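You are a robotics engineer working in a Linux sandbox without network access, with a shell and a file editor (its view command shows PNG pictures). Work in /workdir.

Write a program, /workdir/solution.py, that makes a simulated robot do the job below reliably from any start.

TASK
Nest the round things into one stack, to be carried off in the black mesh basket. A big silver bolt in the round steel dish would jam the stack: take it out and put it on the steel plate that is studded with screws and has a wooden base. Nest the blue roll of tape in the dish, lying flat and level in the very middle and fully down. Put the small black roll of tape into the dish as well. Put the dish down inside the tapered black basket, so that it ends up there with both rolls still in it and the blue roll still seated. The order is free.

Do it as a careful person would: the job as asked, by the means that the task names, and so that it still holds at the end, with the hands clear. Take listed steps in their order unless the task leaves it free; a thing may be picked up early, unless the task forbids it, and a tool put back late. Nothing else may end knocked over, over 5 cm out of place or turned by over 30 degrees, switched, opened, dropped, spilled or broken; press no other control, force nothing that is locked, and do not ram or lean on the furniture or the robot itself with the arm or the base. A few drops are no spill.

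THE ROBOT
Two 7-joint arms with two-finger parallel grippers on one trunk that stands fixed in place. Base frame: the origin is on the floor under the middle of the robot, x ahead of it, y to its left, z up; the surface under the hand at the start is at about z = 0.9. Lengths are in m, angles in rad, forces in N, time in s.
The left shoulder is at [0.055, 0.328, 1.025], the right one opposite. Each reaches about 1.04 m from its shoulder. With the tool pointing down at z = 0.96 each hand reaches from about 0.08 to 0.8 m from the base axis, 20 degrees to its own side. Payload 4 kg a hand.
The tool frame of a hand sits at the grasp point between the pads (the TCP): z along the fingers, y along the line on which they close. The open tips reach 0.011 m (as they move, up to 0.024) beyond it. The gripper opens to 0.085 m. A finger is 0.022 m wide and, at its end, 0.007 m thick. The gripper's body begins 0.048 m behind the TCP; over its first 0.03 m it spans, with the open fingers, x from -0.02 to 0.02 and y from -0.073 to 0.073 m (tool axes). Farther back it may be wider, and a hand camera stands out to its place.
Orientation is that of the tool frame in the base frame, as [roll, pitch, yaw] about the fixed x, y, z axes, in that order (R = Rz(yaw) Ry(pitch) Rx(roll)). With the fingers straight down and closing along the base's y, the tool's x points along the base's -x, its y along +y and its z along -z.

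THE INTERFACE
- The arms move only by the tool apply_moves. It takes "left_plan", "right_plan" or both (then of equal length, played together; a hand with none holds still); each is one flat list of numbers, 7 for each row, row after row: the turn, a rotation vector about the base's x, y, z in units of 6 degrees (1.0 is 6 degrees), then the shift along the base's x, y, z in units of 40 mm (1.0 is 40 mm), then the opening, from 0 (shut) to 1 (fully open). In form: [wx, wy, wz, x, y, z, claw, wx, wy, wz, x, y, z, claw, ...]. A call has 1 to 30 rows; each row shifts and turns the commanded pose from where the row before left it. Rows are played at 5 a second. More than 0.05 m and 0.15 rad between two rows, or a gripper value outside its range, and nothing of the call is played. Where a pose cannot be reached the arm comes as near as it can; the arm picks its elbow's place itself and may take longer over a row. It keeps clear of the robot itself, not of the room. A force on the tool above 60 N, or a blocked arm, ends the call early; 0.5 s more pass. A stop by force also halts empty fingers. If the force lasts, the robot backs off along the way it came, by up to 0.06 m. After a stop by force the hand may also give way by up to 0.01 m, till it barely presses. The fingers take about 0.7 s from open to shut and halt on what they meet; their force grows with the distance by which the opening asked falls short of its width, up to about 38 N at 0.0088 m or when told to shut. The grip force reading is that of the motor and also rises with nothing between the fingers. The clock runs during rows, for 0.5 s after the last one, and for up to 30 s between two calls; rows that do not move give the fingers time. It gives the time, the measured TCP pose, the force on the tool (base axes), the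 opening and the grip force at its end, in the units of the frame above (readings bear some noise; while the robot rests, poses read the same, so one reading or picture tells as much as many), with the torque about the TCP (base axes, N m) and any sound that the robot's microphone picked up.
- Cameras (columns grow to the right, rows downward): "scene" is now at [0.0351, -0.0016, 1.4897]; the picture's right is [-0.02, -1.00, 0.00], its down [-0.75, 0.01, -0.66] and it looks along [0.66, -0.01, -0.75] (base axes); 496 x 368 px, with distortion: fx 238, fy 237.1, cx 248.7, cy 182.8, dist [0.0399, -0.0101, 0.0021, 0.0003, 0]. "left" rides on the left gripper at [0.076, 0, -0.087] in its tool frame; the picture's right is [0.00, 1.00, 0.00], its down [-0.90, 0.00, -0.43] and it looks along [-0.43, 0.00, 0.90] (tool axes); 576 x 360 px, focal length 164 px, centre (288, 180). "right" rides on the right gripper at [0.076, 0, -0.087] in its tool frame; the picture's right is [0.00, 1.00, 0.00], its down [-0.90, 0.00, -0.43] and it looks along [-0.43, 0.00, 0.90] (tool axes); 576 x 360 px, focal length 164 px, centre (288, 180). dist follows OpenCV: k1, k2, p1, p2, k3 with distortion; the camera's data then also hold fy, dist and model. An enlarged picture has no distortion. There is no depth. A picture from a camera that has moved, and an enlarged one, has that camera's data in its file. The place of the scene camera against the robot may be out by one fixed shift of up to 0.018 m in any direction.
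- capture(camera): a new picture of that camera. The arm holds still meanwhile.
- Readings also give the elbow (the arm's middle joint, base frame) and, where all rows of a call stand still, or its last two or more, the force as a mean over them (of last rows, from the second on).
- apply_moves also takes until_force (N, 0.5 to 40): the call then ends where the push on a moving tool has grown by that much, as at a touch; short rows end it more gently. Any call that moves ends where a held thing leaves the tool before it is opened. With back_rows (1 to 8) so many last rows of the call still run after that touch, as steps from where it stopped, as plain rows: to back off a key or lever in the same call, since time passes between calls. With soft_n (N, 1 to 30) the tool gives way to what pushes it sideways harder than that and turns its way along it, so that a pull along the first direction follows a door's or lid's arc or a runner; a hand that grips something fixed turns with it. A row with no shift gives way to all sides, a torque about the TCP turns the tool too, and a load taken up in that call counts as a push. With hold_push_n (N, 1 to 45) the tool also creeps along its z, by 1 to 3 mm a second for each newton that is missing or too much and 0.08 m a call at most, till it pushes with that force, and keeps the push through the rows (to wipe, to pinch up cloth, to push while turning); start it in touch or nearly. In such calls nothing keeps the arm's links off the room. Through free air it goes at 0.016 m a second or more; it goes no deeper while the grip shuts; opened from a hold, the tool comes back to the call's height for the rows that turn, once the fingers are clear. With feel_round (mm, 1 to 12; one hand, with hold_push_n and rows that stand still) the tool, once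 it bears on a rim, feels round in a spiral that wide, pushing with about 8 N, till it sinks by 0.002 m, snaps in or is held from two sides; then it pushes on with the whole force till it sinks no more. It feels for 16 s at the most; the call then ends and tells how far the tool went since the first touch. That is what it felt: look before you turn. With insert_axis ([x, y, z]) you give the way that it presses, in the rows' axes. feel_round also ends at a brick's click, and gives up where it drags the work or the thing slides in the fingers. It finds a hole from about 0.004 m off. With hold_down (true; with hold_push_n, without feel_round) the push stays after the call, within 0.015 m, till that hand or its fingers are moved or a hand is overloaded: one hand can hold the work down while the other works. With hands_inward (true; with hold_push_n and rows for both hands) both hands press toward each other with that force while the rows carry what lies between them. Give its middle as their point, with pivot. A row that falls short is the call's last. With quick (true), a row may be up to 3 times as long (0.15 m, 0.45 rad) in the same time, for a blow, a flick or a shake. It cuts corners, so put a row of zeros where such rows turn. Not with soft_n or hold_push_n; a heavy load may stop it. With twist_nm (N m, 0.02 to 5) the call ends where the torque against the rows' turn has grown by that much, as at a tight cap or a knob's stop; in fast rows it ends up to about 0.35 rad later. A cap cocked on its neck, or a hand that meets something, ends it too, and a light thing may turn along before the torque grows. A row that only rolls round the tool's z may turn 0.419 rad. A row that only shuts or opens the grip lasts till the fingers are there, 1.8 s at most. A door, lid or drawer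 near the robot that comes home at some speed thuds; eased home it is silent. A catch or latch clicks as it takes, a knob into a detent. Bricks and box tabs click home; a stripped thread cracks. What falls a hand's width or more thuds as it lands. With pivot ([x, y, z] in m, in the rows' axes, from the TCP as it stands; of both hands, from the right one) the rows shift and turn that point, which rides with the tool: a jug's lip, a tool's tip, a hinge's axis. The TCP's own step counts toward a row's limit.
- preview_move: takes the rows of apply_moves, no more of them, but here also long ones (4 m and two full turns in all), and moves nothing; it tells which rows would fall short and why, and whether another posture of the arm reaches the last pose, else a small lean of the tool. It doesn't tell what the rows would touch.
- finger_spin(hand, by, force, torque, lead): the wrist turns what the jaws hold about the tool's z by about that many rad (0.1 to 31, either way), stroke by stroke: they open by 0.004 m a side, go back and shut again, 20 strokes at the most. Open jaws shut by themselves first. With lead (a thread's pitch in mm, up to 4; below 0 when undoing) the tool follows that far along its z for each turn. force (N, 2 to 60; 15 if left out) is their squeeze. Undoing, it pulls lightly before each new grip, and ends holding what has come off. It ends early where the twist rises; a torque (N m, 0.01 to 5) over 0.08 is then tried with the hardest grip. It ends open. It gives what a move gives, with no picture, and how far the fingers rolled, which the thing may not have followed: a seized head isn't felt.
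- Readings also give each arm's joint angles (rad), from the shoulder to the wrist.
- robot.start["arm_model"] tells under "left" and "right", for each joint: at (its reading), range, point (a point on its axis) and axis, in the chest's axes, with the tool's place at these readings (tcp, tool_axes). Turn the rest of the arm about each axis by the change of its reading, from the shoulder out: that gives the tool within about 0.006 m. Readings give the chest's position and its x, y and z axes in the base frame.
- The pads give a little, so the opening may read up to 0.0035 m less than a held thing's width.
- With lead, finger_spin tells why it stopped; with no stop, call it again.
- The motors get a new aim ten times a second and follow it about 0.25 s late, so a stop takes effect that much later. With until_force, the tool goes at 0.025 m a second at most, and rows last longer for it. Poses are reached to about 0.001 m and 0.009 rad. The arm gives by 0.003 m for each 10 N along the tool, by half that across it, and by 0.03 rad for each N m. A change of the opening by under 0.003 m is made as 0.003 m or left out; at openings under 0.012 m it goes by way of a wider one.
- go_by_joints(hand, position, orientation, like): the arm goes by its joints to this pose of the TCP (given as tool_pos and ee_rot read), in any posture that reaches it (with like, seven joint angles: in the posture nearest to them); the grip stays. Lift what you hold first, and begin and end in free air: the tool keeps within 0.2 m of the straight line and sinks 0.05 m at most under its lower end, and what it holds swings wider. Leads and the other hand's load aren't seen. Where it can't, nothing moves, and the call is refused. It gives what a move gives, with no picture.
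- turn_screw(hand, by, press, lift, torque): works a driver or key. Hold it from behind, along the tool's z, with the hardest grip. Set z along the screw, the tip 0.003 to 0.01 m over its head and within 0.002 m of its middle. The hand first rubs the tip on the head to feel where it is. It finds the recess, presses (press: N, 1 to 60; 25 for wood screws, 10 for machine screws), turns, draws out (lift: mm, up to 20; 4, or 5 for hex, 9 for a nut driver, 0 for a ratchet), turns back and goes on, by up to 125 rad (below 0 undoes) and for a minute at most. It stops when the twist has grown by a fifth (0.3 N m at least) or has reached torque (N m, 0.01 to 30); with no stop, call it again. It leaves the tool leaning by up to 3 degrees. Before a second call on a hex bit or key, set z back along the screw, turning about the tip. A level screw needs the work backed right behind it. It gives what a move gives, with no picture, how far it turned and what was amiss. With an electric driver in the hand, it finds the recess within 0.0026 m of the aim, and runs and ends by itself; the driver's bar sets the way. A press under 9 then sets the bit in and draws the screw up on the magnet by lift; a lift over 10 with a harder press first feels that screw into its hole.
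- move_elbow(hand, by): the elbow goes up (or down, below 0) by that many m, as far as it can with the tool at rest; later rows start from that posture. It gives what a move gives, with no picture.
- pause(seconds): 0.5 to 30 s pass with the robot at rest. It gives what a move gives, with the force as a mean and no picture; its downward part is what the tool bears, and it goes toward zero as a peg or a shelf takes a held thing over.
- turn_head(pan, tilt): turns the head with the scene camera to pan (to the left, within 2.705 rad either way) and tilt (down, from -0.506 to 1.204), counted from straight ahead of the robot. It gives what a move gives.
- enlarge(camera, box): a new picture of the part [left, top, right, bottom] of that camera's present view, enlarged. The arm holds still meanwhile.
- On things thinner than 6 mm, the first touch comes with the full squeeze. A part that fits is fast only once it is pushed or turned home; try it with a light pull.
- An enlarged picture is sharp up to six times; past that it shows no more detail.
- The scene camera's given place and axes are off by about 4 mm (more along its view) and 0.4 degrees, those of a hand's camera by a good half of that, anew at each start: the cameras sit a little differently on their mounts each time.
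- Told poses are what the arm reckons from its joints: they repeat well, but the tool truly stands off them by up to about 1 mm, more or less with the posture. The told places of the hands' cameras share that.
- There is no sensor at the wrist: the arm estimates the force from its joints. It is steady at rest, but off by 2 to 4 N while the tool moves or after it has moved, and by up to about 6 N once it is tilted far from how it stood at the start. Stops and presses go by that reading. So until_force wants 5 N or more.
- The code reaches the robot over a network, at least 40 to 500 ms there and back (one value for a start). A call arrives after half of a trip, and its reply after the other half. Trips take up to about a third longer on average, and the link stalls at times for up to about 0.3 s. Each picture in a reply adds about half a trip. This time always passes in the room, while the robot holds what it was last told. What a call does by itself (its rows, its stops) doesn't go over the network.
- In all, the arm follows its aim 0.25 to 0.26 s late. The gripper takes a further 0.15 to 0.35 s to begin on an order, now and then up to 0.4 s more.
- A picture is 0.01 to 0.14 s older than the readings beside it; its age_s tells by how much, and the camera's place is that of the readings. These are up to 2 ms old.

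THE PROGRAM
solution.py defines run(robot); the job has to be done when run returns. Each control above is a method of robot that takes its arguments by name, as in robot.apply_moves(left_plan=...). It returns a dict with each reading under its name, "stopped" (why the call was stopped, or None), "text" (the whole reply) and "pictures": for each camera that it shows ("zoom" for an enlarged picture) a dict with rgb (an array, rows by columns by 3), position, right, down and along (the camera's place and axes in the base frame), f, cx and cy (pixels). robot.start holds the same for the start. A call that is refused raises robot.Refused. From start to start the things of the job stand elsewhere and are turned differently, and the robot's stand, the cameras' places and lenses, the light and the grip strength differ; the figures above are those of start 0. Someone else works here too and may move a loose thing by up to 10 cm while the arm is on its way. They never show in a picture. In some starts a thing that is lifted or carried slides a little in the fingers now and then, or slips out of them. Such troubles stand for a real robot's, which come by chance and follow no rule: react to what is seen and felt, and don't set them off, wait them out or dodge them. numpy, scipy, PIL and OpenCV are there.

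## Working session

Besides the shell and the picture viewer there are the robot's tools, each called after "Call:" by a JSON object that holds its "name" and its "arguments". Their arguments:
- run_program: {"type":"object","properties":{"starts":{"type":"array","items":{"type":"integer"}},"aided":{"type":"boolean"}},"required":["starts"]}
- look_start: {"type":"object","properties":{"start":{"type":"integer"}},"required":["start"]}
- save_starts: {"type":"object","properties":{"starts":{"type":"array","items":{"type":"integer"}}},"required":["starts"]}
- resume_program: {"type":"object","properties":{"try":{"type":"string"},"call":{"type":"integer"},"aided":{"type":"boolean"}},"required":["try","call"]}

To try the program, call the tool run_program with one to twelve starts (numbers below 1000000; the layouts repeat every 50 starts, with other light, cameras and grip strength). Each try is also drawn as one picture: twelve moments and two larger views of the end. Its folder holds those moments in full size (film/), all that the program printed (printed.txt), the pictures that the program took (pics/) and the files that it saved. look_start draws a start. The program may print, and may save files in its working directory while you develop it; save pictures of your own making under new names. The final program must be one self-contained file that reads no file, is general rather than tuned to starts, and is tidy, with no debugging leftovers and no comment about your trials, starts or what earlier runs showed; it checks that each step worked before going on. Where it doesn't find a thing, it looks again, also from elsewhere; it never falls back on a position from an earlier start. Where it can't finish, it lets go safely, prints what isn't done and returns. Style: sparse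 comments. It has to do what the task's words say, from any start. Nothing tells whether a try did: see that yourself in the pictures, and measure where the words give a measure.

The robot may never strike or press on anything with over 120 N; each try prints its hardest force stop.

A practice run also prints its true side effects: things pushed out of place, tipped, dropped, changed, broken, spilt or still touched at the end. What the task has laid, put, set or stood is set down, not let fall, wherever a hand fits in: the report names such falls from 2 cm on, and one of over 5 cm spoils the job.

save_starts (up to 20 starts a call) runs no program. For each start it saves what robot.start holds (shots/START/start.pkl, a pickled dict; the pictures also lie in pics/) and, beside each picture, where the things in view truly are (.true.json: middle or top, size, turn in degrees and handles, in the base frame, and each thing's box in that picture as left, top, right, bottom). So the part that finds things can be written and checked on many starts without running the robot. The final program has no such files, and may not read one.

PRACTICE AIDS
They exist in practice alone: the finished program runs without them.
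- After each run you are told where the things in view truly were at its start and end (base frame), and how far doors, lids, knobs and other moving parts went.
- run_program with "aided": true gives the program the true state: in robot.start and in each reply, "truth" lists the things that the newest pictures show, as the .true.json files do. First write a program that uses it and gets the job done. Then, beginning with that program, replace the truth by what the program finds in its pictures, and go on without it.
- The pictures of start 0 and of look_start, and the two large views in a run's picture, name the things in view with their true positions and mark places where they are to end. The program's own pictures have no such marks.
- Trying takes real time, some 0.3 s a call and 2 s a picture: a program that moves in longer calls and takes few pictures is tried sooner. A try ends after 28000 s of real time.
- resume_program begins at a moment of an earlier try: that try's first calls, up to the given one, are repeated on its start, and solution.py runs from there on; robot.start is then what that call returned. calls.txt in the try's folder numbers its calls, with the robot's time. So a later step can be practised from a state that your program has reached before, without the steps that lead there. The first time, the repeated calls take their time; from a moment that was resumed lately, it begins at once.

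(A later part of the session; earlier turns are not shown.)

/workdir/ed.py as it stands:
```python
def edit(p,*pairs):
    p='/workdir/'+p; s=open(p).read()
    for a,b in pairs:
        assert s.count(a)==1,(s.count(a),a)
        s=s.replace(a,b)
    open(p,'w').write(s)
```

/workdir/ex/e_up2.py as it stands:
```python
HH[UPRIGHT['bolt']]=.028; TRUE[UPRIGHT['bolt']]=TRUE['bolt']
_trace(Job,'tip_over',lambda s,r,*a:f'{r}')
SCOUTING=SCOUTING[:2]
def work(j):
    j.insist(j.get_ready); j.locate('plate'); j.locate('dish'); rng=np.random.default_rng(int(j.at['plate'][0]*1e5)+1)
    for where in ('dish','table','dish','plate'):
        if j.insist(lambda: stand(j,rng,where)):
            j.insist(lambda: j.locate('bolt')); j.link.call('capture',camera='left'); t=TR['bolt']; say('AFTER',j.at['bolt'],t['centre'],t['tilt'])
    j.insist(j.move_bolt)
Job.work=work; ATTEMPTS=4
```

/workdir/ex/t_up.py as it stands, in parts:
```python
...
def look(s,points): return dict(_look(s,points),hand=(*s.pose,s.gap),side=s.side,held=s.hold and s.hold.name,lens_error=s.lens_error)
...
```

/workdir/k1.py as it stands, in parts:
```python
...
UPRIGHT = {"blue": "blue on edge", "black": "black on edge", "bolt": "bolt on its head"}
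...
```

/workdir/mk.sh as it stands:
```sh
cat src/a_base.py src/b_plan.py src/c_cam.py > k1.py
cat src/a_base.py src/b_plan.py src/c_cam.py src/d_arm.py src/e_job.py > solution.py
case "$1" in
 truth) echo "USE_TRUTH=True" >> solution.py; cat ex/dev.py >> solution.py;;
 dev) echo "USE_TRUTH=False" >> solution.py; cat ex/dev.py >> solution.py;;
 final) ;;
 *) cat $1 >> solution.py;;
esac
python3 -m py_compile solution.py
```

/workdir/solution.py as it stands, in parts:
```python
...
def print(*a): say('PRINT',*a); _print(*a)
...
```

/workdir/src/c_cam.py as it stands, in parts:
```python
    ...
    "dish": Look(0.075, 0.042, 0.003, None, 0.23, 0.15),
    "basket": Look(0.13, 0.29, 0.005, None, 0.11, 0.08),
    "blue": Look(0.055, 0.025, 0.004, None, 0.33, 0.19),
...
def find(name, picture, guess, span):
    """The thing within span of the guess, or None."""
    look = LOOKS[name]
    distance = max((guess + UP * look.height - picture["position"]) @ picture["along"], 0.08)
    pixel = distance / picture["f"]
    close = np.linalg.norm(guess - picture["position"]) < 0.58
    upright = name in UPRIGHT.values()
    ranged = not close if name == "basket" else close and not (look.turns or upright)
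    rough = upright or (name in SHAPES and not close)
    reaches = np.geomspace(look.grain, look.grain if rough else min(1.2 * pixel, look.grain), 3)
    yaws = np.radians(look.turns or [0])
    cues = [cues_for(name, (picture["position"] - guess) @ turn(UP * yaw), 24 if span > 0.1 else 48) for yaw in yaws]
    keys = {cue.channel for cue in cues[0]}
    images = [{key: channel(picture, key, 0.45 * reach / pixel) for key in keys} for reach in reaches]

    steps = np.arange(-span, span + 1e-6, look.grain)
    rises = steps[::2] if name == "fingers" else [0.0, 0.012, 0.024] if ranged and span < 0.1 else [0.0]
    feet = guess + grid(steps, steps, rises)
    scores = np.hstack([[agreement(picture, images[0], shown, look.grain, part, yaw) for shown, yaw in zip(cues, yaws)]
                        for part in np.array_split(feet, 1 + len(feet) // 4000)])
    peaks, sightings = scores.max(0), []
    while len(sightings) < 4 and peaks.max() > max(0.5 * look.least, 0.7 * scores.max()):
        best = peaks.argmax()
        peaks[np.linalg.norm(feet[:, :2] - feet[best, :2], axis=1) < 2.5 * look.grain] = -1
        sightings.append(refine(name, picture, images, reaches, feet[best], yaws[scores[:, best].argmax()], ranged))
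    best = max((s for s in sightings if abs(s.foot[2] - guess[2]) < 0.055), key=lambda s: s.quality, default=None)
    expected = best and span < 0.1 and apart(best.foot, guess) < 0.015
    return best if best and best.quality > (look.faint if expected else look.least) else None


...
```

```bash
cd /workdir; awk '$1>75 && $1<200' runs/044_start40706/trace.txt | cut -c1-170 | head -50
```

```text
  78.1 find 24 basket S [0.6892 0.3557 0.8514] 0.12 | err [ 51.2 726.7 -48.6] 0
  78.1 find 25 basket S [ 0.6562 -0.3816  0.8834] 0.56 | err [ 18.2 -10.6 -16.6] 0
  78.1 find 26 dish S [0.627 0.085 0.9  ] 0.38 | err [-3. -5.  0.] 0
  88.9 stand_off right az 7 tilt 18 o 0.028 price -1.38
  88.9 find 28 dish H [0.6307 0.0893 0.901 ] 0.44 | err [ 0.7 -0.7  1. ] 0
  93.0 find 29 dish H [0.6307 0.0894 0.9006] 0.38 | err [ 0.7 -0.6  0.6] 0
  95.7 feel right short 0.0007 F [-0.2 -1.1  1.5] o 0.0277
  97.5 pinch dish o 0.0043 27.4
 100.7 check_hold o 0.0043
 104.8 STOP stopped in row 17 (right hand): the held thing left the tool; the commanded [0.3651, 0.5459, 1.1199] [0.6043, -0.1461, 1.355]
 104.8 ['heard: thud, thud']
 104.8 PRINT Setback: the right arm was stopped: stopped in row 17 (right hand): the held thing left the tool; the commanded pose is now the measured one
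 114.6 find 30 basket S [0.6864 0.3551 0.8514] 0.12 | err [ 48.4 726.1 -48.6] 0
 114.6 find 31 basket S [ 0.6562 -0.3815  0.8834] 0.56 | err [ 18.2 -10.5 -16.6] 0
 114.6 find 33 dish S [ 0.6648 -0.1352  0.9   ] 0.35 | err [-3.2 -0.2  0. ] 0
 123.4 stand_off right az -8 tilt 18 o 0.028 price -1.38
 123.4 find 34 dish H [ 0.6677 -0.135   0.9006] 0.46 | err [-0.3  0.   0.6] 0
 126.1 find 35 dish H [ 0.6682 -0.1354  0.9006] 0.41 | err [ 0.2 -0.4  0.6] 0
 128.8 feel right short -0.0001 F [0.1 0.  1.9] o 0.0277
 130.4 pinch dish o 0.0053 28.4
 133.8 check_hold o 0.0053
 139.8 find 36 basket H [ 0.6398 -0.3716  0.9   ] 0.18 | err [ 1.8 -0.6  0. ] 0
 148.0 check_hold o 0.0033
 152.2 feel right short 0.0135 F [-3.5 -2.7 20.4] o 0.0112
 167.3 find 37 basket H [ 0.6341 -0.3781  0.9   ] 0.42 | err [ 1.1 -0.1  0. ] 0
 167.3 find 38 dish H [ 0.6255 -0.3759  0.9061] 0.4 | err [1.5 0.1 2.1] 0
 172.5 find 39 basket S [0.6873 0.3559 0.8508] 0.12 | err [ 54.3 733.9 -49.2] 0
 172.5 find 40 basket S [ 0.6516 -0.3888  0.8828] 0.57 | err [ 18.6 -10.8 -17.2] 0
 172.5 find 41 blue S [0.644  0.2826 0.9   ] 0.86 | err [-7.  -9.4  0.5] 0
 172.5 nest_grasps 0.046 tilt 3 az 60
 179.7 stand_off left az 4 tilt 9 o 0.044 price -1.22
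 179.7 find 43 blue H [0.6511 0.2916 0.8993] 0.82 | err [ 0.1 -0.4 -0.2] 0
 182.3 find 44 blue H [0.6511 0.2917 0.8992] 0.76 | err [ 0.1 -0.3 -0.3] 0
 185.0 feel left short -0.0004 F [ 0.3 -1.5 -0.5] o 0.0439
 186.8 pinch blue o 0.0172 29.5
 190.0 check_hold o 0.0168
 196.8 stand_off left az -26 tilt 9 o 0.020 price -0.69
 196.8 check_hold o 0.0168
```

View /workdir/runs/044_start40706/film.png

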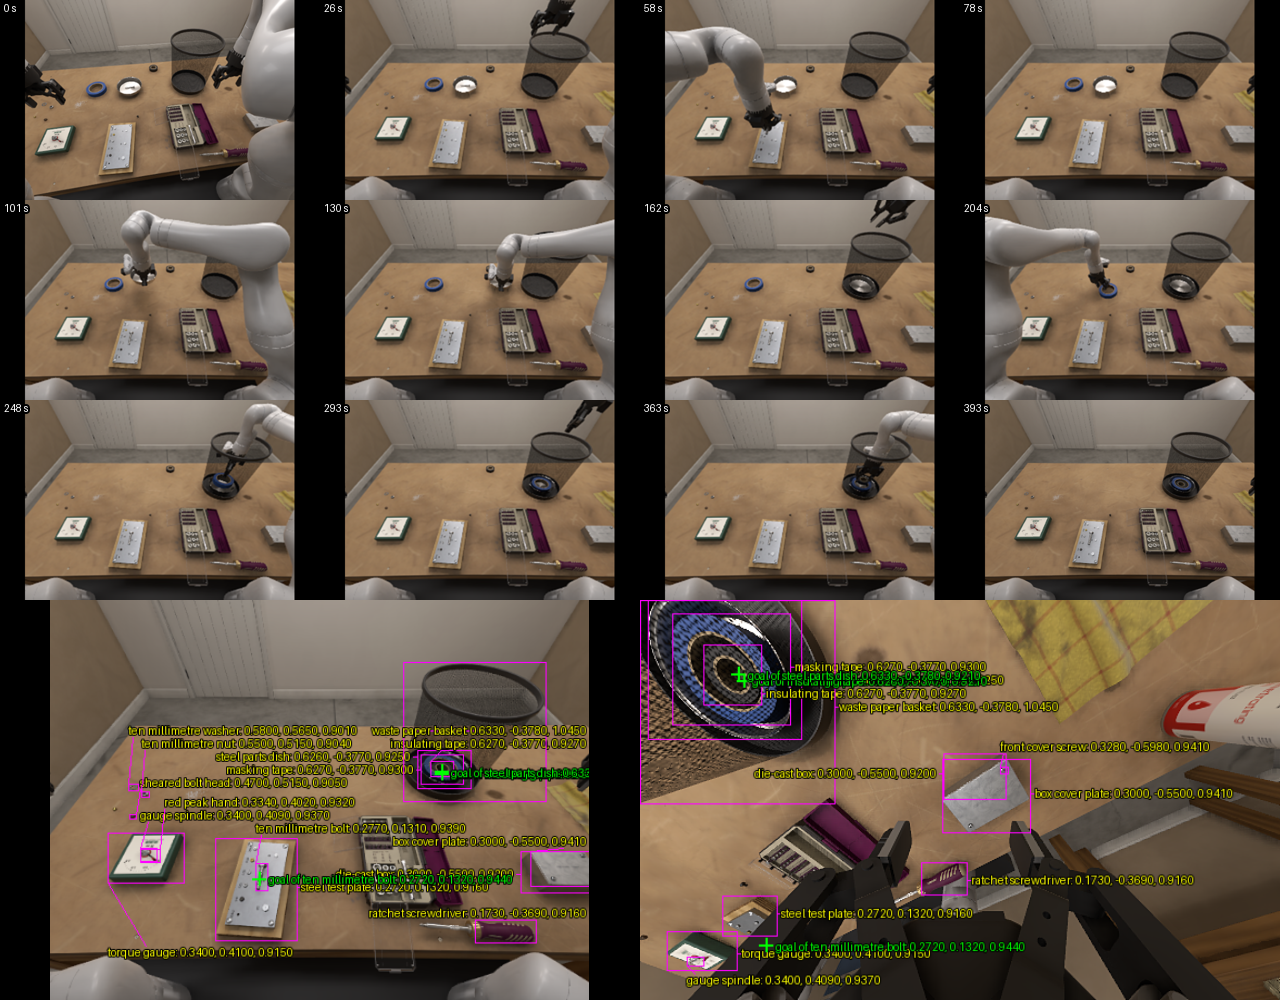

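```bash
cd /workdir; grep '"basket": Look' final_v2.py; cat runs/04*/trace.txt runs/03[3-7]*/trace.txt | grep "basket S" | awk -F']' '{split($2,a," "); print a[1]}' | sort -n | uniq -c | awk '{printf "%s:%s ",$2,$1}'; cat > p4.py <<'E'
from ed import edit
edit('src/c_cam.py',('0.005, None, 0.11, 0.08)','0.005, None, 0.25, 0.09)'),
('''    upright = name in UPRIGHT.values()
    ranged''','''    least = look.faint if name == "basket" and close else look.least
    upright = name in UPRIGHT.values()
    ranged'''),
('max(0.5 * look.least, 0.7','max(0.5 * least, 0.7'),
('(look.faint if expected else look.least)','(look.faint if expected else least)'))
E
python3 p4.py; (echo "USE_TRUTH=False"; cat ex/dev.py ex/e_up.py ex/e_up2.py) > ex/t_up.py; sh mk.sh ex/t_up.py
```

```text
    "basket": Look(0.13, 0.29, 0.005, None, 0.17, 0.08),
0.11:7 0.12:7 0.53:2 0.54:7 0.55:15 0.56:53 0.57:64 0.58:29 0.59:85 0.6:102 0.61:111 0.62:7 
```

Call:
{"name": "run_program", "arguments": {"starts": [1023,3007], "aided": true}}

```text
start 1023: the program ran to its end; ended at 764 s after 515 calls; force stops 0; side effects: none; picture: runs/045_start1023/film.png
truly, at the start (base frame, m): ten millimetre bolt middle [0.63, 0.09, 0.923], turned 90.0 degrees; steel test plate middle [0.236, 0.201, 0.916], turned 34.0 degrees; masking tape middle [0.72, 0.307, 0.912], turned -179.0 degrees; steel parts dish middle [0.63, 0.09, 0.921], turned 90.0 degrees; insulating tape middle [0.863, -0.064, 0.909], turned 100.0 degrees; waste paper basket middle [0.63, -0.2, 1.045], turned 90.0 degrees; gauge spindle middle [0.34, 0.409, 0.937], turned to 0.0 degrees (shut 0.0, open 122.0); red peak hand middle [0.334, 0.402, 0.932], turned to 0.0 degrees (shut 0.0, open 124.0); torque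 gauge middle [0.34, 0.41, 0.915], turned 90.0 degrees; purple case lid middle [0.333, -0.278, 0.909], turned to 190.6 degrees (shut 0.0, open 191.0); big hex bolt middle [0.271, 0.256, 0.928], turned 34.0 degrees; shaft clip middle [0.298, -0.206, 0.925], slid to -0.0 (shut 0.0, open 0.002); hex socket screw middle [0.289, 0.203, 0.928], turned 34.0 degrees; extension bar middle [0.273, -0.195, 0.932], turned -90.0 degrees; back cover screw middle [0.272, -0.502, 0.941], turned 90.0 degrees; ribbed cross-head bit middle [0.38, -0.161, 0.925], turned 90.0 degrees
truly, at the end (base frame, m): ten millimetre bolt middle [0.233, 0.197, 0.937], turned 30.0 degrees; steel test plate middle [0.236, 0.201, 0.916], turned 34.0 degrees; masking tape middle [0.72, 0.307, 0.912], turned -179.0 degrees; steel parts dish middle [0.63, 0.09, 0.921], turned 90.0 degrees; insulating tape middle [0.863, -0.064, 0.909], turned 100.0 degrees; waste paper basket middle [0.63, -0.2, 1.045], turned 90.0 degrees; front cover screw middle [0.328, -0.598, 0.941], turned 90.0 degrees; box cover plate middle [0.3, -0.55, 0.941], turned 90.0 degrees; die-cast box middle [0.3, -0.55, 0.92], turned 90.0 degrees; gauge spindle middle [0.34, 0.409, 0.937], turned to 0.0 degrees (shut 0.0, open 122.0); red peak hand middle [0.334, 0.402, 0.932], turned to 0.0 degrees (shut 0.0, open 124.0); sheared bolt head middle [0.47, 0.515, 0.905], turned 105.0 degrees; torque gauge middle [0.34, 0.41, 0.915], turned 90.0 degrees; ten millimetre nut middle [0.55, 0.515, 0.904], turned 90.0 degrees; ten millimetre washer middle [0.58, 0.565, 0.901], turned 115.0 degrees; ratchet screwdriver middle [0.173, -0.369, 0.916], turned -3.0 degrees
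truly, parts that move: gauge spindle turns from 0 (shut) to 122 (open) degrees: 0 at the start, 0 to 0 on the way, 0 at the end; red peak hand turns from 0 (shut) to 124 (open) degrees: 0 at the start, 0 to 0 on the way, 0 at the end; purple case lid turns from 0 (shut) to 191 (open) degrees: 190.6 at the start, 190.6 to 190.6 on the way, 190.6 at the end; shaft clip slides from 0 (shut) to 2 (open) mm: -0 at the start, -0 to -0 on the way, -0 at the end; bar clip slides from 0 (shut) to 2 (open) mm: -0 at the start, -0 to -0 on the way, -0 at the end; clear bit cover turns from 0 (shut) to 200 (open) degrees: 200 at the start, 200 to 200 on the way, 200 at the end; ratchet collar turns from -24 (shut) to 24 (open) degrees: -0 at the start, -0 to -0 on the way, -0 at the end; magnetic bit holder turns from 0 (shut) to 360 (open) degrees: -0 at the start, -0 to -0 on the way, -0 at the end
Not done: the dish is not in the basket
Not done: the blue roll is not seated in the middle of the dish
Not done: the black roll is not in the dish

start 3007: the program ran to its end; ended at 694 s after 530 calls; force stops 0; side effects: none; picture: runs/045_start3007/film.png
truly, at the start (base frame, m): ten millimetre bolt middle [0.63, 0.09, 0.923], turned 90.0 degrees; steel test plate middle [0.223, 0.138, 0.916], turned 107.0 degrees; masking tape middle [0.804, 0.306, 0.912], turned -58.0 degrees; steel parts dish middle [0.63, 0.09, 0.921], turned 90.0 degrees; insulating tape middle [0.856, -0.1, 0.909], turned -144.0 degrees; waste paper basket middle [0.636, -0.227, 1.045], turned -85.0 degrees; gauge spindle middle [0.34, 0.409, 0.937], turned to 0.0 degrees (shut 0.0, open 122.0); red peak hand middle [0.334, 0.402, 0.932], turned to 0.0 degrees (shut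 0.0, open 124.0); torque gauge middle [0.34, 0.41, 0.915], turned 90.0 degrees; purple case lid middle [0.333, -0.278, 0.909], turned to 190.6 degrees (shut 0.0, open 191.0); extension bar middle [0.273, -0.195, 0.932], turned -90.0 degrees; back cover screw middle [0.272, -0.502, 0.941], turned 90.0 degrees; ribbed cross-head bit middle [0.38, -0.161, 0.925], turned 90.0 degrees; screwdriver set case middle [0.335, -0.176, 0.919], turned 90.0 degrees; seven millimetre socket middle [0.298, -0.167, 0.923], turned 79.0 degrees; hex socket screw middle [0.237, 0.189, 0.928], turned 107.0 degrees
truly, at the end (base frame, m): ten millimetre bolt middle [0.225, 0.134, 0.937], turned -74.0 degrees; steel test plate middle [0.223, 0.138, 0.916], turned 107.0 degrees; masking tape middle [0.804, 0.306, 0.912], turned -58.0 degrees; steel parts dish middle [0.63, 0.09, 0.921], turned 90.0 degrees; insulating tape middle [0.856, -0.1, 0.909], turned -144.0 degrees; waste paper basket middle [0.636, -0.227, 1.045], turned -85.0 degrees; front cover screw middle [0.328, -0.598, 0.941], turned 90.0 degrees; box cover plate middle [0.3, -0.55, 0.941], turned 90.0 degrees; die-cast box middle [0.3, -0.55, 0.92], turned 90.0 degrees; gauge spindle middle [0.34, 0.409, 0.937], turned to 0.0 degrees (shut 0.0, open 122.0); sheared bolt head middle [0.47, 0.515, 0.905], turned 105.0 degrees; red peak hand middle [0.334, 0.402, 0.932], turned to 0.0 degrees (shut 0.0, open 124.0); snapped screw head middle [0.495, 0.575, 0.904], turned 130.0 degrees; torque gauge middle [0.34, 0.41, 0.915], turned 90.0 degrees; ten millimetre nut middle [0.55, 0.515, 0.904], turned 90.0 degrees; ratchet screwdriver middle [0.173, -0.369, 0.916], turned -3.0 degrees
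truly, parts that move: gauge spindle turns from 0 (shut) to 122 (open) degrees: 0 at the start, 0 to 0 on the way, 0 at the end; red peak hand turns from 0 (shut) to 124 (open) degrees: 0 at the start, 0 to 0 on the way, 0 at the end; purple case lid turns from 0 (shut) to 191 (open) degrees: 190.6 at the start, 190.6 to 190.6 on the way, 190.6 at the end; clear bit cover turns from 0 (shut) to 200 (open) degrees: 200 at the start, 200 to 200 on the way, 200 at the end; ratchet collar turns from -24 (shut) to 24 (open) degrees: -0 at the start, -0 to -0 on the way, -0 at the end; magnetic bit holder turns from 0 (shut) to 360 (open) degrees: -0 at the start, -0 to -0 on the way, -0 at the end
Not done: the dish is not in the basket
Not done: the blue roll is not seated in the middle of the dish
Not done: the black roll is not in the dish
```

```bash
cd /workdir; grep -h "STOOD\|AFTER\|PRINT Set\|tip_over\|on its head H \[" runs/045*/trace.txt | cut -c1-140
```

```text
  79.4 STOOD dish [0.625, 0.09, 0.942] -177.0 94
 145.6 find 74 bolt on its head H [0.6273 0.0901 0.914 ] 0.59 | err [2.3 0.1 0. ] 94
 162.6 tip_over [array([0.5983, 0.0901, 0.914 ])]
 166.7 AFTER [0.6063 0.0945 0.914 ] [0.611, 0.093, 0.919] 172
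 250.3 STOOD table [0.485, 0.146, 0.928] 16.0 94
 315.7 find 147 bolt on its head H [0.4834 0.1462 0.9   ] 0.66 | err [-1.6  0.2  0. ] 94
 333.1 tip_over [array([0.4544, 0.1462, 0.9   ])]
 337.8 AFTER [0.4384 0.1442 0.9   ] [0.443, 0.145, 0.909] 0
 419.6 STOOD dish [0.636, 0.096, 0.942] -147.0 94
 487.2 find 235 bolt on its head H [0.6387 0.097  0.914 ] 0.55 | err [2.7 1.  0. ] 94
 506.4 tip_over [array([0.6097, 0.097 , 0.914 ])]
 511.6 AFTER [0.5973 0.0854 0.914 ] [0.6, 0.086, 0.919] 172
 597.9 STOOD plate [0.251, 0.208, 0.958] -72.0 94
 661.2 find 309 bolt on its head H [0.2506 0.2104 0.926 ] 0.66 | err [-0.4  2.4 -4. ] 94
 687.5 tip_over [array([0.2216, 0.2104, 0.926 ])]
 701.4 AFTER [0.2114 0.3023 0.9   ] [0.215, 0.305, 0.907] 60
  75.5 STOOD dish [0.614, 0.096, 0.942] -177.0 94
 132.4 find 89 bolt on its head H [0.6182 0.0969 0.914 ] 0.52 | err [4.2 0.9 0. ] 94
 149.9 tip_over [array([0.5977, 0.0764, 0.914 ])]
 154.8 AFTER [0.606  0.0649 0.914 ] [0.606, 0.068, 0.92] 120
 239.8 STOOD table [0.509, 0.176, 0.928] -88.0 94
 292.6 find 162 bolt on its head H [0.5086 0.1783 0.9   ] 0.68 | err [-0.4  2.3  0. ] 94
 309.5 tip_over [array([0.4796, 0.1783, 0.9   ])]
 313.5 AFTER [0.4671 0.1648 0.9   ] [0.472, 0.164, 0.906] 119
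 392.2 STOOD dish [0.643, 0.104, 0.942] 70.0 94
 448.9 find 250 bolt on its head H [0.6438 0.1034 0.914 ] 0.58 | err [ 0.8 -0.6  0. ] 94
 466.5 tip_over [array([0.6148, 0.1034, 0.914 ])]
 471.1 AFTER [0.5978 0.1055 0.914 ] [0.603, 0.107, 0.921] 60
 551.3 STOOD plate [0.214, 0.19, 0.958] 148.0 94
 605.3 find 323 bolt on its head H [0.2168 0.1895 0.926 ] 0.63 | err [ 2.8 -0.5 -4. ] 94
 630.5 tip_over [array([0.2168, 0.1605, 0.926 ])]
 644.1 AFTER [0.2027 0.1461 0.926 ] [0.203, 0.152, 0.939] 60
```

```bash
cd /workdir; sh mk.sh final; awk 'length>120{print FILENAME": "FNR": "length}' solution.py; python3 - <<'E'
import re,ast
s=open('solution.py').read()
names=set()
for n in ast.walk(ast.parse(s)):
    if isinstance(n,(ast.FunctionDef,ast.ClassDef)): names.add(n.name)
    if isinstance(n,ast.Name) and isinstance(n.ctx,ast.Store): names.add(n.id)
    if isinstance(n,ast.Attribute) and isinstance(n.ctx,ast.Store): names.add(n.attr)
    if isinstance(n,ast.alias): names.add(n.asname or n.name)
print([n for n in sorted(names) if len(re.findall(r'\b'+n+r'\b',s))<2])
E
diff final_v3.py solution.py | grep '^[<>]' | cut -c1-125 | grep '^>' ; cp solution.py final_v4.py
```

```text
['run']
> UPRIGHT = {"blue": "blue on edge", "black": "black on edge", "bolt": "bolt on its head"}
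> RUN_UP, FOLLOW_THROUGH = 0.043, 0.013
> def topples(foot, height, way):
>     """Where shut fingers begin to push an upright thing over in this direction."""
>     tips = foot + UP * 0.8 * height - way * RUN_UP
>     "basket": Look(0.13, 0.29, 0.005, None, 0.25, 0.09),
>     "bolt on its head": Look(0.01, BOLT_LENGTH, 0.0012, None, 0.5, 0.5),
> def headstand_cues(eye, count):
>     """A bolt that stands on its head: the bright tip, and the dark shank on the light ring of the head."""
>     out = circle(np.zeros(3), 1.0, count)
>     near = np.array([heading(bearing(eye) + a) for a in np.linspace(-1.7, 1.7, count)])
>     flanks = np.outer(np.resize([-1, 1], count), np.cross(UP, heading(bearing(eye))))
>     shank = flanks * BOLT_WIDTH / 2 + np.outer(np.linspace(0.007, 0.055, count), UP)
>     return (edge("light", 0.0035 * out + UP * 0.056, -out) + edge("light", shank, flanks)
>             + edge("light", 0.005 * near + UP * 0.0064, near) + edge("light", 0.0088 * near + UP * 0.0064, -near))
> 
> 
>     if name == UPRIGHT["bolt"]:
>         return headstand_cues(eye, count)
>     if name in UPRIGHT.values():
>     least = look.faint if name == "basket" and close else look.least
>     upright = name in UPRIGHT.values()
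>     ranged = not close if name == "basket" else close and not (look.turns or upright)
>     rough = upright or (name in SHAPES and not close)
>     while len(sightings) < 4 and peaks.max() > max(0.5 * least, 0.7 * scores.max()):
>     return best if best and best.quality > (look.faint if expected else least) else None
> 
> 
> def shades(picture, points):
>     return lookup(picture, np.log(picture["rgb"].mean(2, dtype=np.float32) + 20), points, cv2.BORDER_REPLICATE)
> 
> 
> def regularity(picture, bolt):
>     """The share of the pattern along a sighted bolt that keeps one pitch, as a thread does and lettering does not."""
>     strip = grid(np.arange(-128, 128) * THREAD_PITCH / 8, np.linspace(-0.002, 0.002, 5), [0.008]).reshape(256, 5, 3)
>     light = shades(picture, bolt.foot + strip @ turn(UP * bearing(bolt.facing)).T)
>     power = (abs(np.fft.rfft((light - light.mean(0)).T * np.hanning(256))) ** 2).sum(0)
>     return np.convolve(power[23:45], np.ones(7), "valid").max() / power[5:52].sum()
>     light = shades(picture, guess + grid(steps, steps, [0.008]).reshape(len(steps), -1, 3))
>         picture, upright = arm.look(outline(name, guess, span)), name in UPRIGHT.values()
>         sighting = find(name, arm.blanked(picture) if upright or name == "basket" else picture, guess, span + 0.03)
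>         if sighting and upright:
>             foot = sunk(picture, sighting.foot, self.support(name, sighting.foot))
>             return sighting._replace(foot=foot) if apart(foot, self.at["basket"]) > BASKET_MOUTH else None
>         return sighting
>         return sighting._replace(foot=guess) if regularity(picture, sighting) > 0.43 else None
>         if name != "bolt" and name not in UPRIGHT.values():
>         if sighting is None and name in UPRIGHT:
>     def tip_over(self, name, places):
>         """Lays a thing flat if it has landed upright near these places; gives where to look for it then."""
>         hint = name != "bolt" and self.survey(UPRIGHT[name])
>         places = ([hint.foot] if hint else []) + places
>         places += [place for centre in places for place in circle(centre, 0.1, 3)] + SCOUTING * (name != "bolt")
>         standing = self.scout(UPRIGHT[name], [place for place in places if not self.in_basket(place)])
>         foot, height = standing.foot, LOOKS[UPRIGHT[name]].height
>         ways = circle(np.zeros(3), 1.0, 8) if name == "bolt" else (standing.facing, -standing.facing)
>         ways = [way for way in ways if self.support(name, foot + way * 0.065) == self.support(name, foot)] or ways
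>         arm, plan = self.either_arm([push for way in ways for push in topples(foot, height, way)], name)
>         arm.feel(plan.route[4:] + [(start + way * (RUN_UP + FOLLOW_THROUGH), axes)], 8)
>         return [foot + way * height / 2]
```

Call:
{"name": "run_program", "arguments": {"starts": [453569,925425,693443,926734,230774,406244,533790,565071,354189,872113,788760,556333]}}

```text
start 453569: the program ran to its end; ended at 367 s after 168 calls; force stops 0; side effects: none; picture: runs/046_start453569/film.png
truly, at the start (base frame, m): ten millimetre bolt middle [0.63, 0.04, 0.923], turned 90.0 degrees; steel test plate middle [0.266, 0.003, 0.916], turned -42.0 degrees; masking tape middle [0.752, 0.246, 0.912], turned -70.0 degrees; steel parts dish middle [0.63, 0.04, 0.921], turned 90.0 degrees; insulating tape middle [0.83, -0.199, 0.909], turned 18.0 degrees; waste paper basket middle [0.619, -0.231, 1.045], turned 84.0 degrees; gauge spindle middle [0.34, 0.359, 0.937], turned to 0.0 degrees (shut 0.0, open 122.0); red peak hand middle [0.334, 0.352, 0.932], turned to 0.0 degrees (shut 0.0, open 124.0); torque gauge middle [0.34, 0.36, 0.915], turned 90.0 degrees; purple case lid middle [0.333, -0.328, 0.909], turned to 190.6 degrees (shut 0.0, open 191.0); extension bar middle [0.273, -0.245, 0.932], turned -90.0 degrees; screwdriver set case middle [0.335, -0.226, 0.919], turned 90.0 degrees; seven millimetre socket middle [0.298, -0.217, 0.923], turned 79.0 degrees; hex bit middle [0.426, -0.189, 0.925], turned 90.0 degrees; eight millimetre socket middle [0.298, -0.201, 0.923], turned 116.0 degrees; six millimetre socket middle [0.272, -0.217, 0.923], turned 92.0 degrees
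truly, at the end (base frame, m): ten millimetre bolt middle [0.272, -0.001, 0.939], turned 137.0 degrees; steel test plate middle [0.266, 0.003, 0.916], turned -42.0 degrees; masking tape middle [0.613, -0.235, 0.93], turned -168.0 degrees; steel parts dish middle [0.613, -0.235, 0.925], turned -21.0 degrees; insulating tape middle [0.614, -0.235, 0.927], turned 59.0 degrees; waste paper basket middle [0.618, -0.233, 1.045], turned 84.0 degrees; box cover plate middle [0.3, -0.6, 0.941], turned 90.0 degrees; front cover screw middle [0.328, -0.648, 0.941], turned 90.0 degrees; die-cast box middle [0.3, -0.6, 0.92], turned 90.0 degrees; sheared bolt head middle [0.47, 0.465, 0.905], turned 105.0 degrees; gauge spindle middle [0.34, 0.359, 0.937], turned to 0.0 degrees (shut 0.0, open 122.0); red peak hand middle [0.334, 0.352, 0.932], turned to 0.0 degrees (shut 0.0, open 124.0); torque gauge middle [0.34, 0.36, 0.915], turned 90.0 degrees; ten millimetre nut middle [0.55, 0.465, 0.904], turned 90.0 degrees; ten millimetre washer middle [0.58, 0.515, 0.901], turned 115.0 degrees; purple case lid middle [0.333, -0.328, 0.909], turned to 190.6 degrees (shut 0.0, open 191.0)
truly, parts that move: gauge spindle turns from 0 (shut) to 122 (open) degrees: 0 at the start, 0 to 0 on the way, 0 at the end; red peak hand turns from 0 (shut) to 124 (open) degrees: 0 at the start, 0 to 0 on the way, 0 at the end; purple case lid turns from 0 (shut) to 191 (open) degrees: 190.6 at the start, 190.6 to 190.6 on the way, 190.6 at the end; ratchet collar turns from -24 (shut) to 24 (open) degrees: -0 at the start, -0 to -0 on the way, -0 at the end; clear bit cover turns from 0 (shut) to 200 (open) degrees: 200 at the start, 200 to 200 on the way, 200 at the end; magnetic bit holder turns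 from 0 (shut) to 360 (open) degrees: -0 at the start, -0 to -0 on the way, -0 at the end
Done.

start 925425: the program ran to its end; ended at 380 s after 165 calls; force stops 0; side effects: none; picture: runs/046_start925425/film.png
truly, at the start (base frame, m): ten millimetre bolt middle [0.63, 0.09, 0.923], turned 90.0 degrees; steel test plate middle [0.26, 0.119, 0.916], turned 123.0 degrees; masking tape middle [0.765, 0.382, 0.912], turned -102.0 degrees; steel parts dish middle [0.63, 0.09, 0.921], turned 90.0 degrees; insulating tape middle [0.845, -0.055, 0.909], turned 121.0 degrees; waste paper basket middle [0.637, -0.209, 1.045], turned -100.0 degrees; gauge spindle middle [0.34, 0.409, 0.937], turned to 0.0 degrees (shut 0.0, open 122.0); red peak hand middle [0.334, 0.402, 0.932], turned to 0.0 degrees (shut 0.0, open 124.0); torque gauge middle [0.34, 0.41, 0.915], turned 90.0 degrees; purple case lid middle [0.333, -0.278, 0.909], turned to 190.6 degrees (shut 0.0, open 191.0); shaft clip middle [0.298, -0.206, 0.925], slid to -0.0 (shut 0.0, open 0.002); extension bar middle [0.273, -0.195, 0.932], turned -90.0 degrees; back cover screw middle [0.272, -0.502, 0.941], turned 90.0 degrees; ribbed cross-head bit middle [0.38, -0.161, 0.925], turned 90.0 degrees; screwdriver set case middle [0.335, -0.176, 0.919], turned 90.0 degrees; bar clip middle [0.247, -0.188, 0.932], slid to -0.0 (shut 0.0, open 0.002)
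truly, at the end (base frame, m): ten millimetre bolt middle [0.264, 0.113, 0.939], turned 121.0 degrees; steel test plate middle [0.26, 0.119, 0.916], turned 123.0 degrees; masking tape middle [0.63, -0.218, 0.93], turned 133.0 degrees; steel parts dish middle [0.631, -0.218, 0.925], turned -35.0 degrees; insulating tape middle [0.632, -0.219, 0.927], turned 119.0 degrees; waste paper basket middle [0.636, -0.214, 1.045], turned -100.0 degrees; front cover screw middle [0.328, -0.598, 0.941], turned 90.0 degrees; box cover plate middle [0.3, -0.55, 0.941], turned 90.0 degrees; die-cast box middle [0.3, -0.55, 0.92], turned 90.0 degrees; gauge spindle middle [0.34, 0.409, 0.937], turned to 0.0 degrees (shut 0.0, open 122.0); red peak hand middle [0.334, 0.402, 0.932], turned to 0.0 degrees (shut 0.0, open 124.0); sheared bolt head middle [0.47, 0.515, 0.905], turned 105.0 degrees; torque gauge middle [0.34, 0.41, 0.915], turned 90.0 degrees; ten millimetre nut middle [0.55, 0.515, 0.904], turned 90.0 degrees; ten millimetre washer middle [0.58, 0.565, 0.901], turned 115.0 degrees; ratchet screwdriver middle [0.173, -0.369, 0.916], turned -3.0 degrees
truly, parts that move: gauge spindle turns from 0 (shut) to 122 (open) degrees: 0 at the start, 0 to 0 on the way, 0 at the end; red peak hand turns from 0 (shut) to 124 (open) degrees: 0 at the start, 0 to 0 on the way, 0 at the end; purple case lid turns from 0 (shut) to 191 (open) degrees: 190.6 at the start, 190.6 to 190.6 on the way, 190.6 at the end; shaft clip slides from 0 (shut) to 2 (open) mm: -0 at the start, -0 to -0 on the way, -0 at the end; bar clip slides from 0 (shut) to 2 (open) mm: -0 at the start, -0 to -0 on the way, -0 at the end; clear bit cover turns from 0 (shut) to 200 (open) degrees: 200 at the start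, 200 to 200 on the way, 200 at the end; ratchet collar turns from -24 (shut) to 24 (open) degrees: -0 at the start, -0 to -0 on the way, -0 at the end; magnetic bit holder turns from 0 (shut) to 360 (open) degrees: -0 at the start, -0 to -0 on the way, -0 at the end
Done.

start 693443: the program ran to its end; ended at 436 s after 165 calls; force stops 0; side effects: none; picture: runs/046_start693443/film.png
truly, at the start (base frame, m): ten millimetre bolt middle [0.63, 0.14, 0.923], turned 90.0 degrees; steel test plate middle [0.281, 0.215, 0.916], turned 58.0 degrees; masking tape middle [0.689, 0.379, 0.912], turned -88.0 degrees; steel parts dish middle [0.63, 0.14, 0.921], turned 90.0 degrees; insulating tape middle [0.712, 0.266, 0.909], turned -172.0 degrees; waste paper basket middle [0.622, -0.236, 1.045], turned -177.0 degrees; big hex bolt middle [0.29, 0.28, 0.928], turned 58.0 degrees; hex socket screw middle [0.328, 0.239, 0.928], turned 58.0 degrees; gauge spindle middle [0.34, 0.459, 0.937], turned to 0.0 degrees (shut 0.0, open 122.0); red peak hand middle [0.334, 0.452, 0.932], turned to 0.0 degrees (shut 0.0, open 124.0); star screw middle [0.313, 0.213, 0.928], turned 58.0 degrees; back cover screw middle [0.272, -0.452, 0.941], turned 90.0 degrees; purple case lid middle [0.333, -0.228, 0.909], turned to 190.6 degrees (shut 0.0, open 191.0); torque gauge middle [0.34, 0.46, 0.915], turned 90.0 degrees; middle hex bolt middle [0.259, 0.229, 0.928], turned 58.0 degrees; slotted screw middle [0.297, 0.188, 0.928], turned 58.0 degrees
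truly, at the end (base frame, m): ten millimetre bolt middle [0.282, 0.218, 0.939], turned -122.0 degrees; steel test plate middle [0.281, 0.215, 0.916], turned 58.0 degrees; masking tape middle [0.611, -0.245, 0.93], turned 120.0 degrees; steel parts dish middle [0.612, -0.245, 0.925], turned -45.0 degrees; insulating tape middle [0.611, -0.245, 0.927], turned 119.0 degrees; waste paper basket middle [0.619, -0.243, 1.045], turned -177.0 degrees; box cover plate middle [0.3, -0.5, 0.941], turned 90.0 degrees; gauge spindle middle [0.34, 0.459, 0.937], turned to 0.0 degrees (shut 0.0, open 122.0); red peak hand middle [0.334, 0.452, 0.932], turned to 0.0 degrees (shut 0.0, open 124.0); die-cast box middle [0.3, -0.5, 0.92], turned 90.0 degrees; torque gauge middle [0.34, 0.46, 0.915], turned 90.0 degrees; sheared bolt head middle [0.47, 0.565, 0.905], turned 105.0 degrees; ten millimetre nut middle [0.55, 0.565, 0.904], turned 90.0 degrees; lid middle [0.23, -0.82, 1.053], turned 110.0 degrees; ten millimetre washer middle [0.58, 0.615, 0.901], turned 115.0 degrees; yellow rag middle [0.47, -0.76, 0.903], its own corners [[0.615, -0.865, 0.902], [0.58, -0.628, 0.904], [0.327, -0.657, 0.901], [0.359, -0.901, 0.903]], 95% lying open
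truly, parts that move: gauge spindle turns from 0 (shut) to 122 (open) degrees: 0 at the start, 0 to 0 on the way, 0 at the end; red peak hand turns from 0 (shut) to 124 (open) degrees: 0 at the start, 0 to 0 on the way, 0 at the end; purple case lid turns from 0 (shut) to 191 (open) degrees: 190.6 at the start, 190.6 to 190.6 on the way, 190.6 at the end; shaft clip slides from 0 (shut) to 2 (open) mm: -0 at the start, -0 to -0 on the way, -0 at the end; clear bit cover turns from 0 (shut) to 200 (open) degrees: 200 at the start, 200 to 200 on the way, 200 at the end
Done.

start 926734: the program ran to its end; ended at 455 s after 230 calls; force stops 0; side effects: none; picture: runs/046_start926734/film.png
truly, at the start (base frame, m): ten millimetre bolt middle [0.63, 0.14, 0.923], turned 90.0 degrees; steel test plate middle [0.308, 0.204, 0.916], turned -179.0 degrees; masking tape middle [0.827, 0.181, 0.912], turned -79.0 degrees; steel parts dish middle [0.63, 0.14, 0.921], turned 90.0 degrees; insulating tape middle [0.783, 0.036, 0.909], turned -79.0 degrees; waste paper basket middle [0.63, -0.15, 1.045], turned 90.0 degrees; slotted screw middle [0.322, 0.232, 0.928], turned -179.0 degrees; gauge spindle middle [0.34, 0.459, 0.937], turned to 0.0 degrees (shut 0.0, open 122.0); red peak hand middle [0.334, 0.452, 0.932], turned to 0.0 degrees (shut 0.0, open 124.0); star screw middle [0.292, 0.232, 0.928], turned -179.0 degrees; back cover screw middle [0.272, -0.452, 0.941], turned 90.0 degrees; purple case lid middle [0.333, -0.228, 0.909], turned to 190.6 degrees (shut 0.0, open 191.0); torque gauge middle [0.34, 0.46, 0.915], turned 90.0 degrees; hex socket screw middle [0.262, 0.231, 0.928], turned -179.0 degrees; box cover plate middle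 [0.3, -0.5, 0.941], turned 90.0 degrees; middle hex bolt middle [0.308, 0.178, 0.928], turned -179.0 degrees
truly, at the end (base frame, m): ten millimetre bolt middle [0.315, 0.203, 0.936], turned -175.0 degrees; steel test plate middle [0.308, 0.204, 0.916], turned -179.0 degrees; masking tape middle [0.627, -0.155, 0.93], turned 164.0 degrees; steel parts dish middle [0.627, -0.156, 0.925], turned -17.0 degrees; insulating tape middle [0.627, -0.155, 0.927], turned -95.0 degrees; waste paper basket middle [0.629, -0.155, 1.045], turned 90.0 degrees; box cover plate middle [0.3, -0.5, 0.941], turned 90.0 degrees; gauge spindle middle [0.34, 0.459, 0.937], turned to 0.0 degrees (shut 0.0, open 122.0); red peak hand middle [0.334, 0.452, 0.932], turned to 0.0 degrees (shut 0.0, open 124.0); die-cast box middle [0.3, -0.5, 0.92], turned 90.0 degrees; torque gauge middle [0.34, 0.46, 0.915], turned 90.0 degrees; sheared bolt head middle [0.47, 0.565, 0.905], turned 105.0 degrees; ten millimetre nut middle [0.55, 0.565, 0.904], turned 90.0 degrees; lid middle [0.23, -0.82, 1.053], turned 110.0 degrees; ten millimetre washer middle [0.58, 0.615, 0.901], turned 115.0 degrees; yellow rag middle [0.47, -0.76, 0.903], its own corners [[0.615, -0.865, 0.902], [0.58, -0.628, 0.904], [0.327, -0.657, 0.901], [0.359, -0.901, 0.903]], 95% lying open
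truly, parts that move: gauge spindle turns from 0 (shut) to 122 (open) degrees: 0 at the start, 0 to 0 on the way, 0 at the end; red peak hand turns from 0 (shut) to 124 (open) degrees: 0 at the start, 0 to 0 on the way, 0 at the end; purple case lid turns from 0 (shut) to 191 (open) degrees: 190.6 at the start, 190.6 to 190.6 on the way, 190.6 at the end; shaft clip slides from 0 (shut) to 2 (open) mm: -0 at the start, -0 to -0 on the way, -0 at the end; clear bit cover turns from 0 (shut) to 200 (open) degrees: 200 at the start, 200 to 200 on the way, 200 at the end; ratchet collar turns from -24 (shut) to 24 (open) degrees: -0 at the start, -0 to -0 on the way, -0 at the end; magnetic bit holder turns from 0 (shut) to 360 (open) degrees: -0 at the start, -0 to -0 on the way, -0 at the end
Setback: the left arm was stopped: stopped in row 7 (left hand): the held thing left the tool; the commanded pose is now the measured one
Setback: the left arm was stopped: stopped in row 10 (left hand): the held thing left the tool; the commanded pose is now the measured one
Setback: the left arm was stopped: stopped in row 5 (left hand): the held thing left the tool; the commanded pose is now the measured one
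Done.

start 230774: the program ran to its end; ended at 494 s after 242 calls; force stops 0; side effects: none; picture: runs/046_start230774/film.png
truly, at the start (base frame, m): ten millimetre bolt middle [0.63, 0.09, 0.923], turned 90.0 degrees; steel test plate middle [0.248, 0.085, 0.916], turned 74.0 degrees; masking tape middle [0.681, 0.256, 0.912], turned -18.0 degrees; steel parts dish middle [0.63, 0.09, 0.921], turned 90.0 degrees; insulating tape middle [0.846, -0.107, 0.909], turned 30.0 degrees; waste paper basket middle [0.628, -0.327, 1.045], turned -101.0 degrees; gauge spindle middle [0.34, 0.409, 0.937], turned to 0.0 degrees (shut 0.0, open 122.0); red peak hand middle [0.334, 0.402, 0.932], turned to 0.0 degrees (shut 0.0, open 124.0); torque gauge middle [0.34, 0.41, 0.915], turned 90.0 degrees; purple case lid middle [0.333, -0.278, 0.909], turned to 190.6 degrees (shut 0.0, open 191.0); extension bar middle [0.273, -0.195, 0.932], turned -90.0 degrees; back cover screw middle [0.272, -0.502, 0.941], turned 90.0 degrees; ribbed cross-head bit middle [0.38, -0.161, 0.925], turned 90.0 degrees; bar clip middle [0.247, -0.188, 0.932], slid to -0.0 (shut 0.0, open 0.002); screwdriver set case middle [0.335, -0.176, 0.919], turned 90.0 degrees; seven millimetre socket middle [0.298, -0.167, 0.923], turned 79.0 degrees
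truly, at the end (base frame, m): ten millimetre bolt middle [0.248, 0.079, 0.939], turned 73.0 degrees; steel test plate middle [0.248, 0.085, 0.916], turned 74.0 degrees; masking tape middle [0.619, -0.332, 0.93], turned -179.0 degrees; steel parts dish middle [0.619, -0.332, 0.925], turned -82.0 degrees; insulating tape middle [0.619, -0.332, 0.927], turned 17.0 degrees; waste paper basket middle [0.626, -0.331, 1.045], turned -101.0 degrees; front cover screw middle [0.328, -0.598, 0.941], turned 90.0 degrees; box cover plate middle [0.3, -0.55, 0.941], turned 90.0 degrees; die-cast box middle [0.3, -0.55, 0.92], turned 90.0 degrees; gauge spindle middle [0.34, 0.409, 0.937], turned to 0.0 degrees (shut 0.0, open 122.0); red peak hand middle [0.334, 0.402, 0.932], turned to 0.0 degrees (shut 0.0, open 124.0); sheared bolt head middle [0.47, 0.515, 0.905], turned 105.0 degrees; torque gauge middle [0.34, 0.41, 0.915], turned 90.0 degrees; ten millimetre nut middle [0.55, 0.515, 0.904], turned 90.0 degrees; ten millimetre washer middle [0.58, 0.565, 0.901], turned 115.0 degrees; ratchet screwdriver middle [0.173, -0.369, 0.916], turned -3.0 degrees
truly, parts that move: gauge spindle turns from 0 (shut) to 122 (open) degrees: 0 at the start, 0 to 0 on the way, 0 at the end; red peak hand turns from 0 (shut) to 124 (open) degrees: 0 at the start, 0 to 0 on the way, 0 at the end; purple case lid turns from 0 (shut) to 191 (open) degrees: 190.6 at the start, 190.6 to 190.6 on the way, 190.6 at the end; bar clip slides from 0 (shut) to 2 (open) mm: -0 at the start, -0 to -0 on the way, -0 at the end; clear bit cover turns from 0 (shut) to 200 (open) degrees: 200 at the start, 200 to 200 on the way, 200 at the end; ratchet collar turns from -24 (shut) to 24 (open) degrees: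 -0 at the start, -0 to -0 on the way, -0 at the end; magnetic bit holder turns from 0 (shut) to 360 (open) degrees: -0 at the start, -0 to -0 on the way, -0 at the end
Setback: the right arm was stopped: stopped in row 14 (right hand): the held thing left the tool; the commanded pose is now the measured one
Setback: the right arm was stopped: stopped in row 8 (right hand): the held thing left the tool; the commanded pose is now the measured one
Setback: the right arm was stopped: stopped in row 6 (right hand): the held thing left the tool; the commanded pose is now the measured one
Setback: the right arm was stopped: stopped in row 5 (right hand): the held thing left the tool; the commanded pose is now the measured one
Done.

start 406244: the program ran to its end; ended at 378 s after 160 calls; force stops 0; side effects: none; picture: runs/046_start406244/film.png
truly, at the start (base frame, m): ten millimetre bolt middle [0.63, 0.04, 0.923], turned 90.0 degrees; steel test plate middle [0.502, 0.285, 0.916], turned -80.0 degrees; masking tape middle [0.79, 0.136, 0.912], turned -175.0 degrees; steel parts dish middle [0.63, 0.04, 0.921], turned 90.0 degrees; insulating tape middle [0.782, -0.121, 0.909], turned -157.0 degrees; waste paper basket middle [0.644, -0.408, 1.045], turned 1.0 degrees; gauge spindle middle [0.34, 0.359, 0.937], turned to 0.0 degrees (shut 0.0, open 122.0); red peak hand middle [0.334, 0.352, 0.932], turned to 0.0 degrees (shut 0.0, open 124.0); torque gauge middle [0.34, 0.36, 0.915], turned 90.0 degrees; purple case lid middle [0.333, -0.328, 0.909], turned to 190.6 degrees (shut 0.0, open 191.0); extension bar middle [0.273, -0.245, 0.932], turned -90.0 degrees; hex socket screw middle [0.483, 0.236, 0.928], turned -80.0 degrees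; screwdriver set case middle [0.335, -0.226, 0.919], turned 90.0 degrees; seven millimetre socket middle [0.298, -0.217, 0.923], turned 79.0 degrees; hex bit middle [0.426, -0.189, 0.925], turned 90.0 degrees; eight millimetre socket middle [0.298, -0.201, 0.923], turned 116.0 degrees
truly, at the end (base frame, m): ten millimetre bolt middle [0.504, 0.278, 0.939], turned 100.0 degrees; steel test plate middle [0.502, 0.285, 0.916], turned -80.0 degrees; masking tape middle [0.637, -0.414, 0.93], turned 61.0 degrees; steel parts dish middle [0.637, -0.414, 0.925], turned -37.0 degrees; insulating tape middle [0.638, -0.414, 0.927], turned -176.0 degrees; waste paper basket middle [0.64, -0.413, 1.045], turned 1.0 degrees; slotted screw middle [0.472, 0.295, 0.928], turned -80.0 degrees; ribbed cross-head screw middle [0.466, 0.324, 0.928], turned -80.0 degrees; star screw middle [0.477, 0.265, 0.928], turned -80.0 degrees; hex socket screw middle [0.483, 0.236, 0.928], turned -80.0 degrees; middle hex bolt middle [0.528, 0.29, 0.928], turned -80.0 degrees; small hex bolt middle [0.517, 0.349, 0.927], turned -80.0 degrees; gauge spindle middle [0.34, 0.359, 0.937], turned to 0.0 degrees (shut 0.0, open 122.0); red peak hand middle [0.334, 0.352, 0.932], turned to 0.0 degrees (shut 0.0, open 124.0); box cover plate middle [0.3, -0.6, 0.941], turned 90.0 degrees; big hex bolt middle [0.538, 0.231, 0.928], turned -80.0 degrees
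truly, parts that move: gauge spindle turns from 0 (shut) to 122 (open) degrees: 0 at the start, 0 to 0 on the way, 0 at the end; red peak hand turns from 0 (shut) to 124 (open) degrees: 0 at the start, 0 to 0 on the way, 0 at the end; purple case lid turns from 0 (shut) to 191 (open) degrees: 190.6 at the start, 190.6 to 190.6 on the way, 190.6 at the end; ratchet collar turns from -24 (shut) to 24 (open) degrees: -0 at the start, -0 to -0 on the way, -0 at the end; clear bit cover turns from 0 (shut) to 200 (open) degrees: 200 at the start, 200 to 200 on the way, 200 at the end; magnetic bit holder turns from 0 (shut) to 360 (open) degrees: -0 at the start, -0 to -0 on the way, -0 at the end
Done.

start 533790: the program ran to its end; ended at 443 s after 204 calls; force stops 0; side effects: none; picture: runs/046_start533790/film.png
truly, at the start (base frame, m): ten millimetre bolt middle [0.63, 0.09, 0.923], turned 90.0 degrees; steel test plate middle [0.246, 0.14, 0.916], turned 121.0 degrees; masking tape middle [0.806, 0.194, 0.912], turned -132.0 degrees; steel parts dish middle [0.63, 0.09, 0.921], turned 90.0 degrees; insulating tape middle [0.87, 0.032, 0.909], turned 47.0 degrees; waste paper basket middle [0.64, -0.292, 1.045], turned 23.0 degrees; gauge spindle middle [0.34, 0.409, 0.937], turned to 0.0 degrees (shut 0.0, open 122.0); red peak hand middle [0.334, 0.402, 0.932], turned to 0.0 degrees (shut 0.0, open 124.0); torque gauge middle [0.34, 0.41, 0.915], turned 90.0 degrees; purple case lid middle [0.333, -0.278, 0.909], turned to 190.6 degrees (shut 0.0, open 191.0); shaft clip middle [0.298, -0.206, 0.925], slid to -0.0 (shut 0.0, open 0.002); extension bar middle [0.273, -0.195, 0.932], turned -90.0 degrees; back cover screw middle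 [0.272, -0.502, 0.941], turned 90.0 degrees; ribbed cross-head bit middle [0.38, -0.161, 0.925], turned 90.0 degrees; hex socket screw middle [0.246, 0.193, 0.928], turned 121.0 degrees; bar clip middle [0.247, -0.188, 0.932], slid to -0.0 (shut 0.0, open 0.002)
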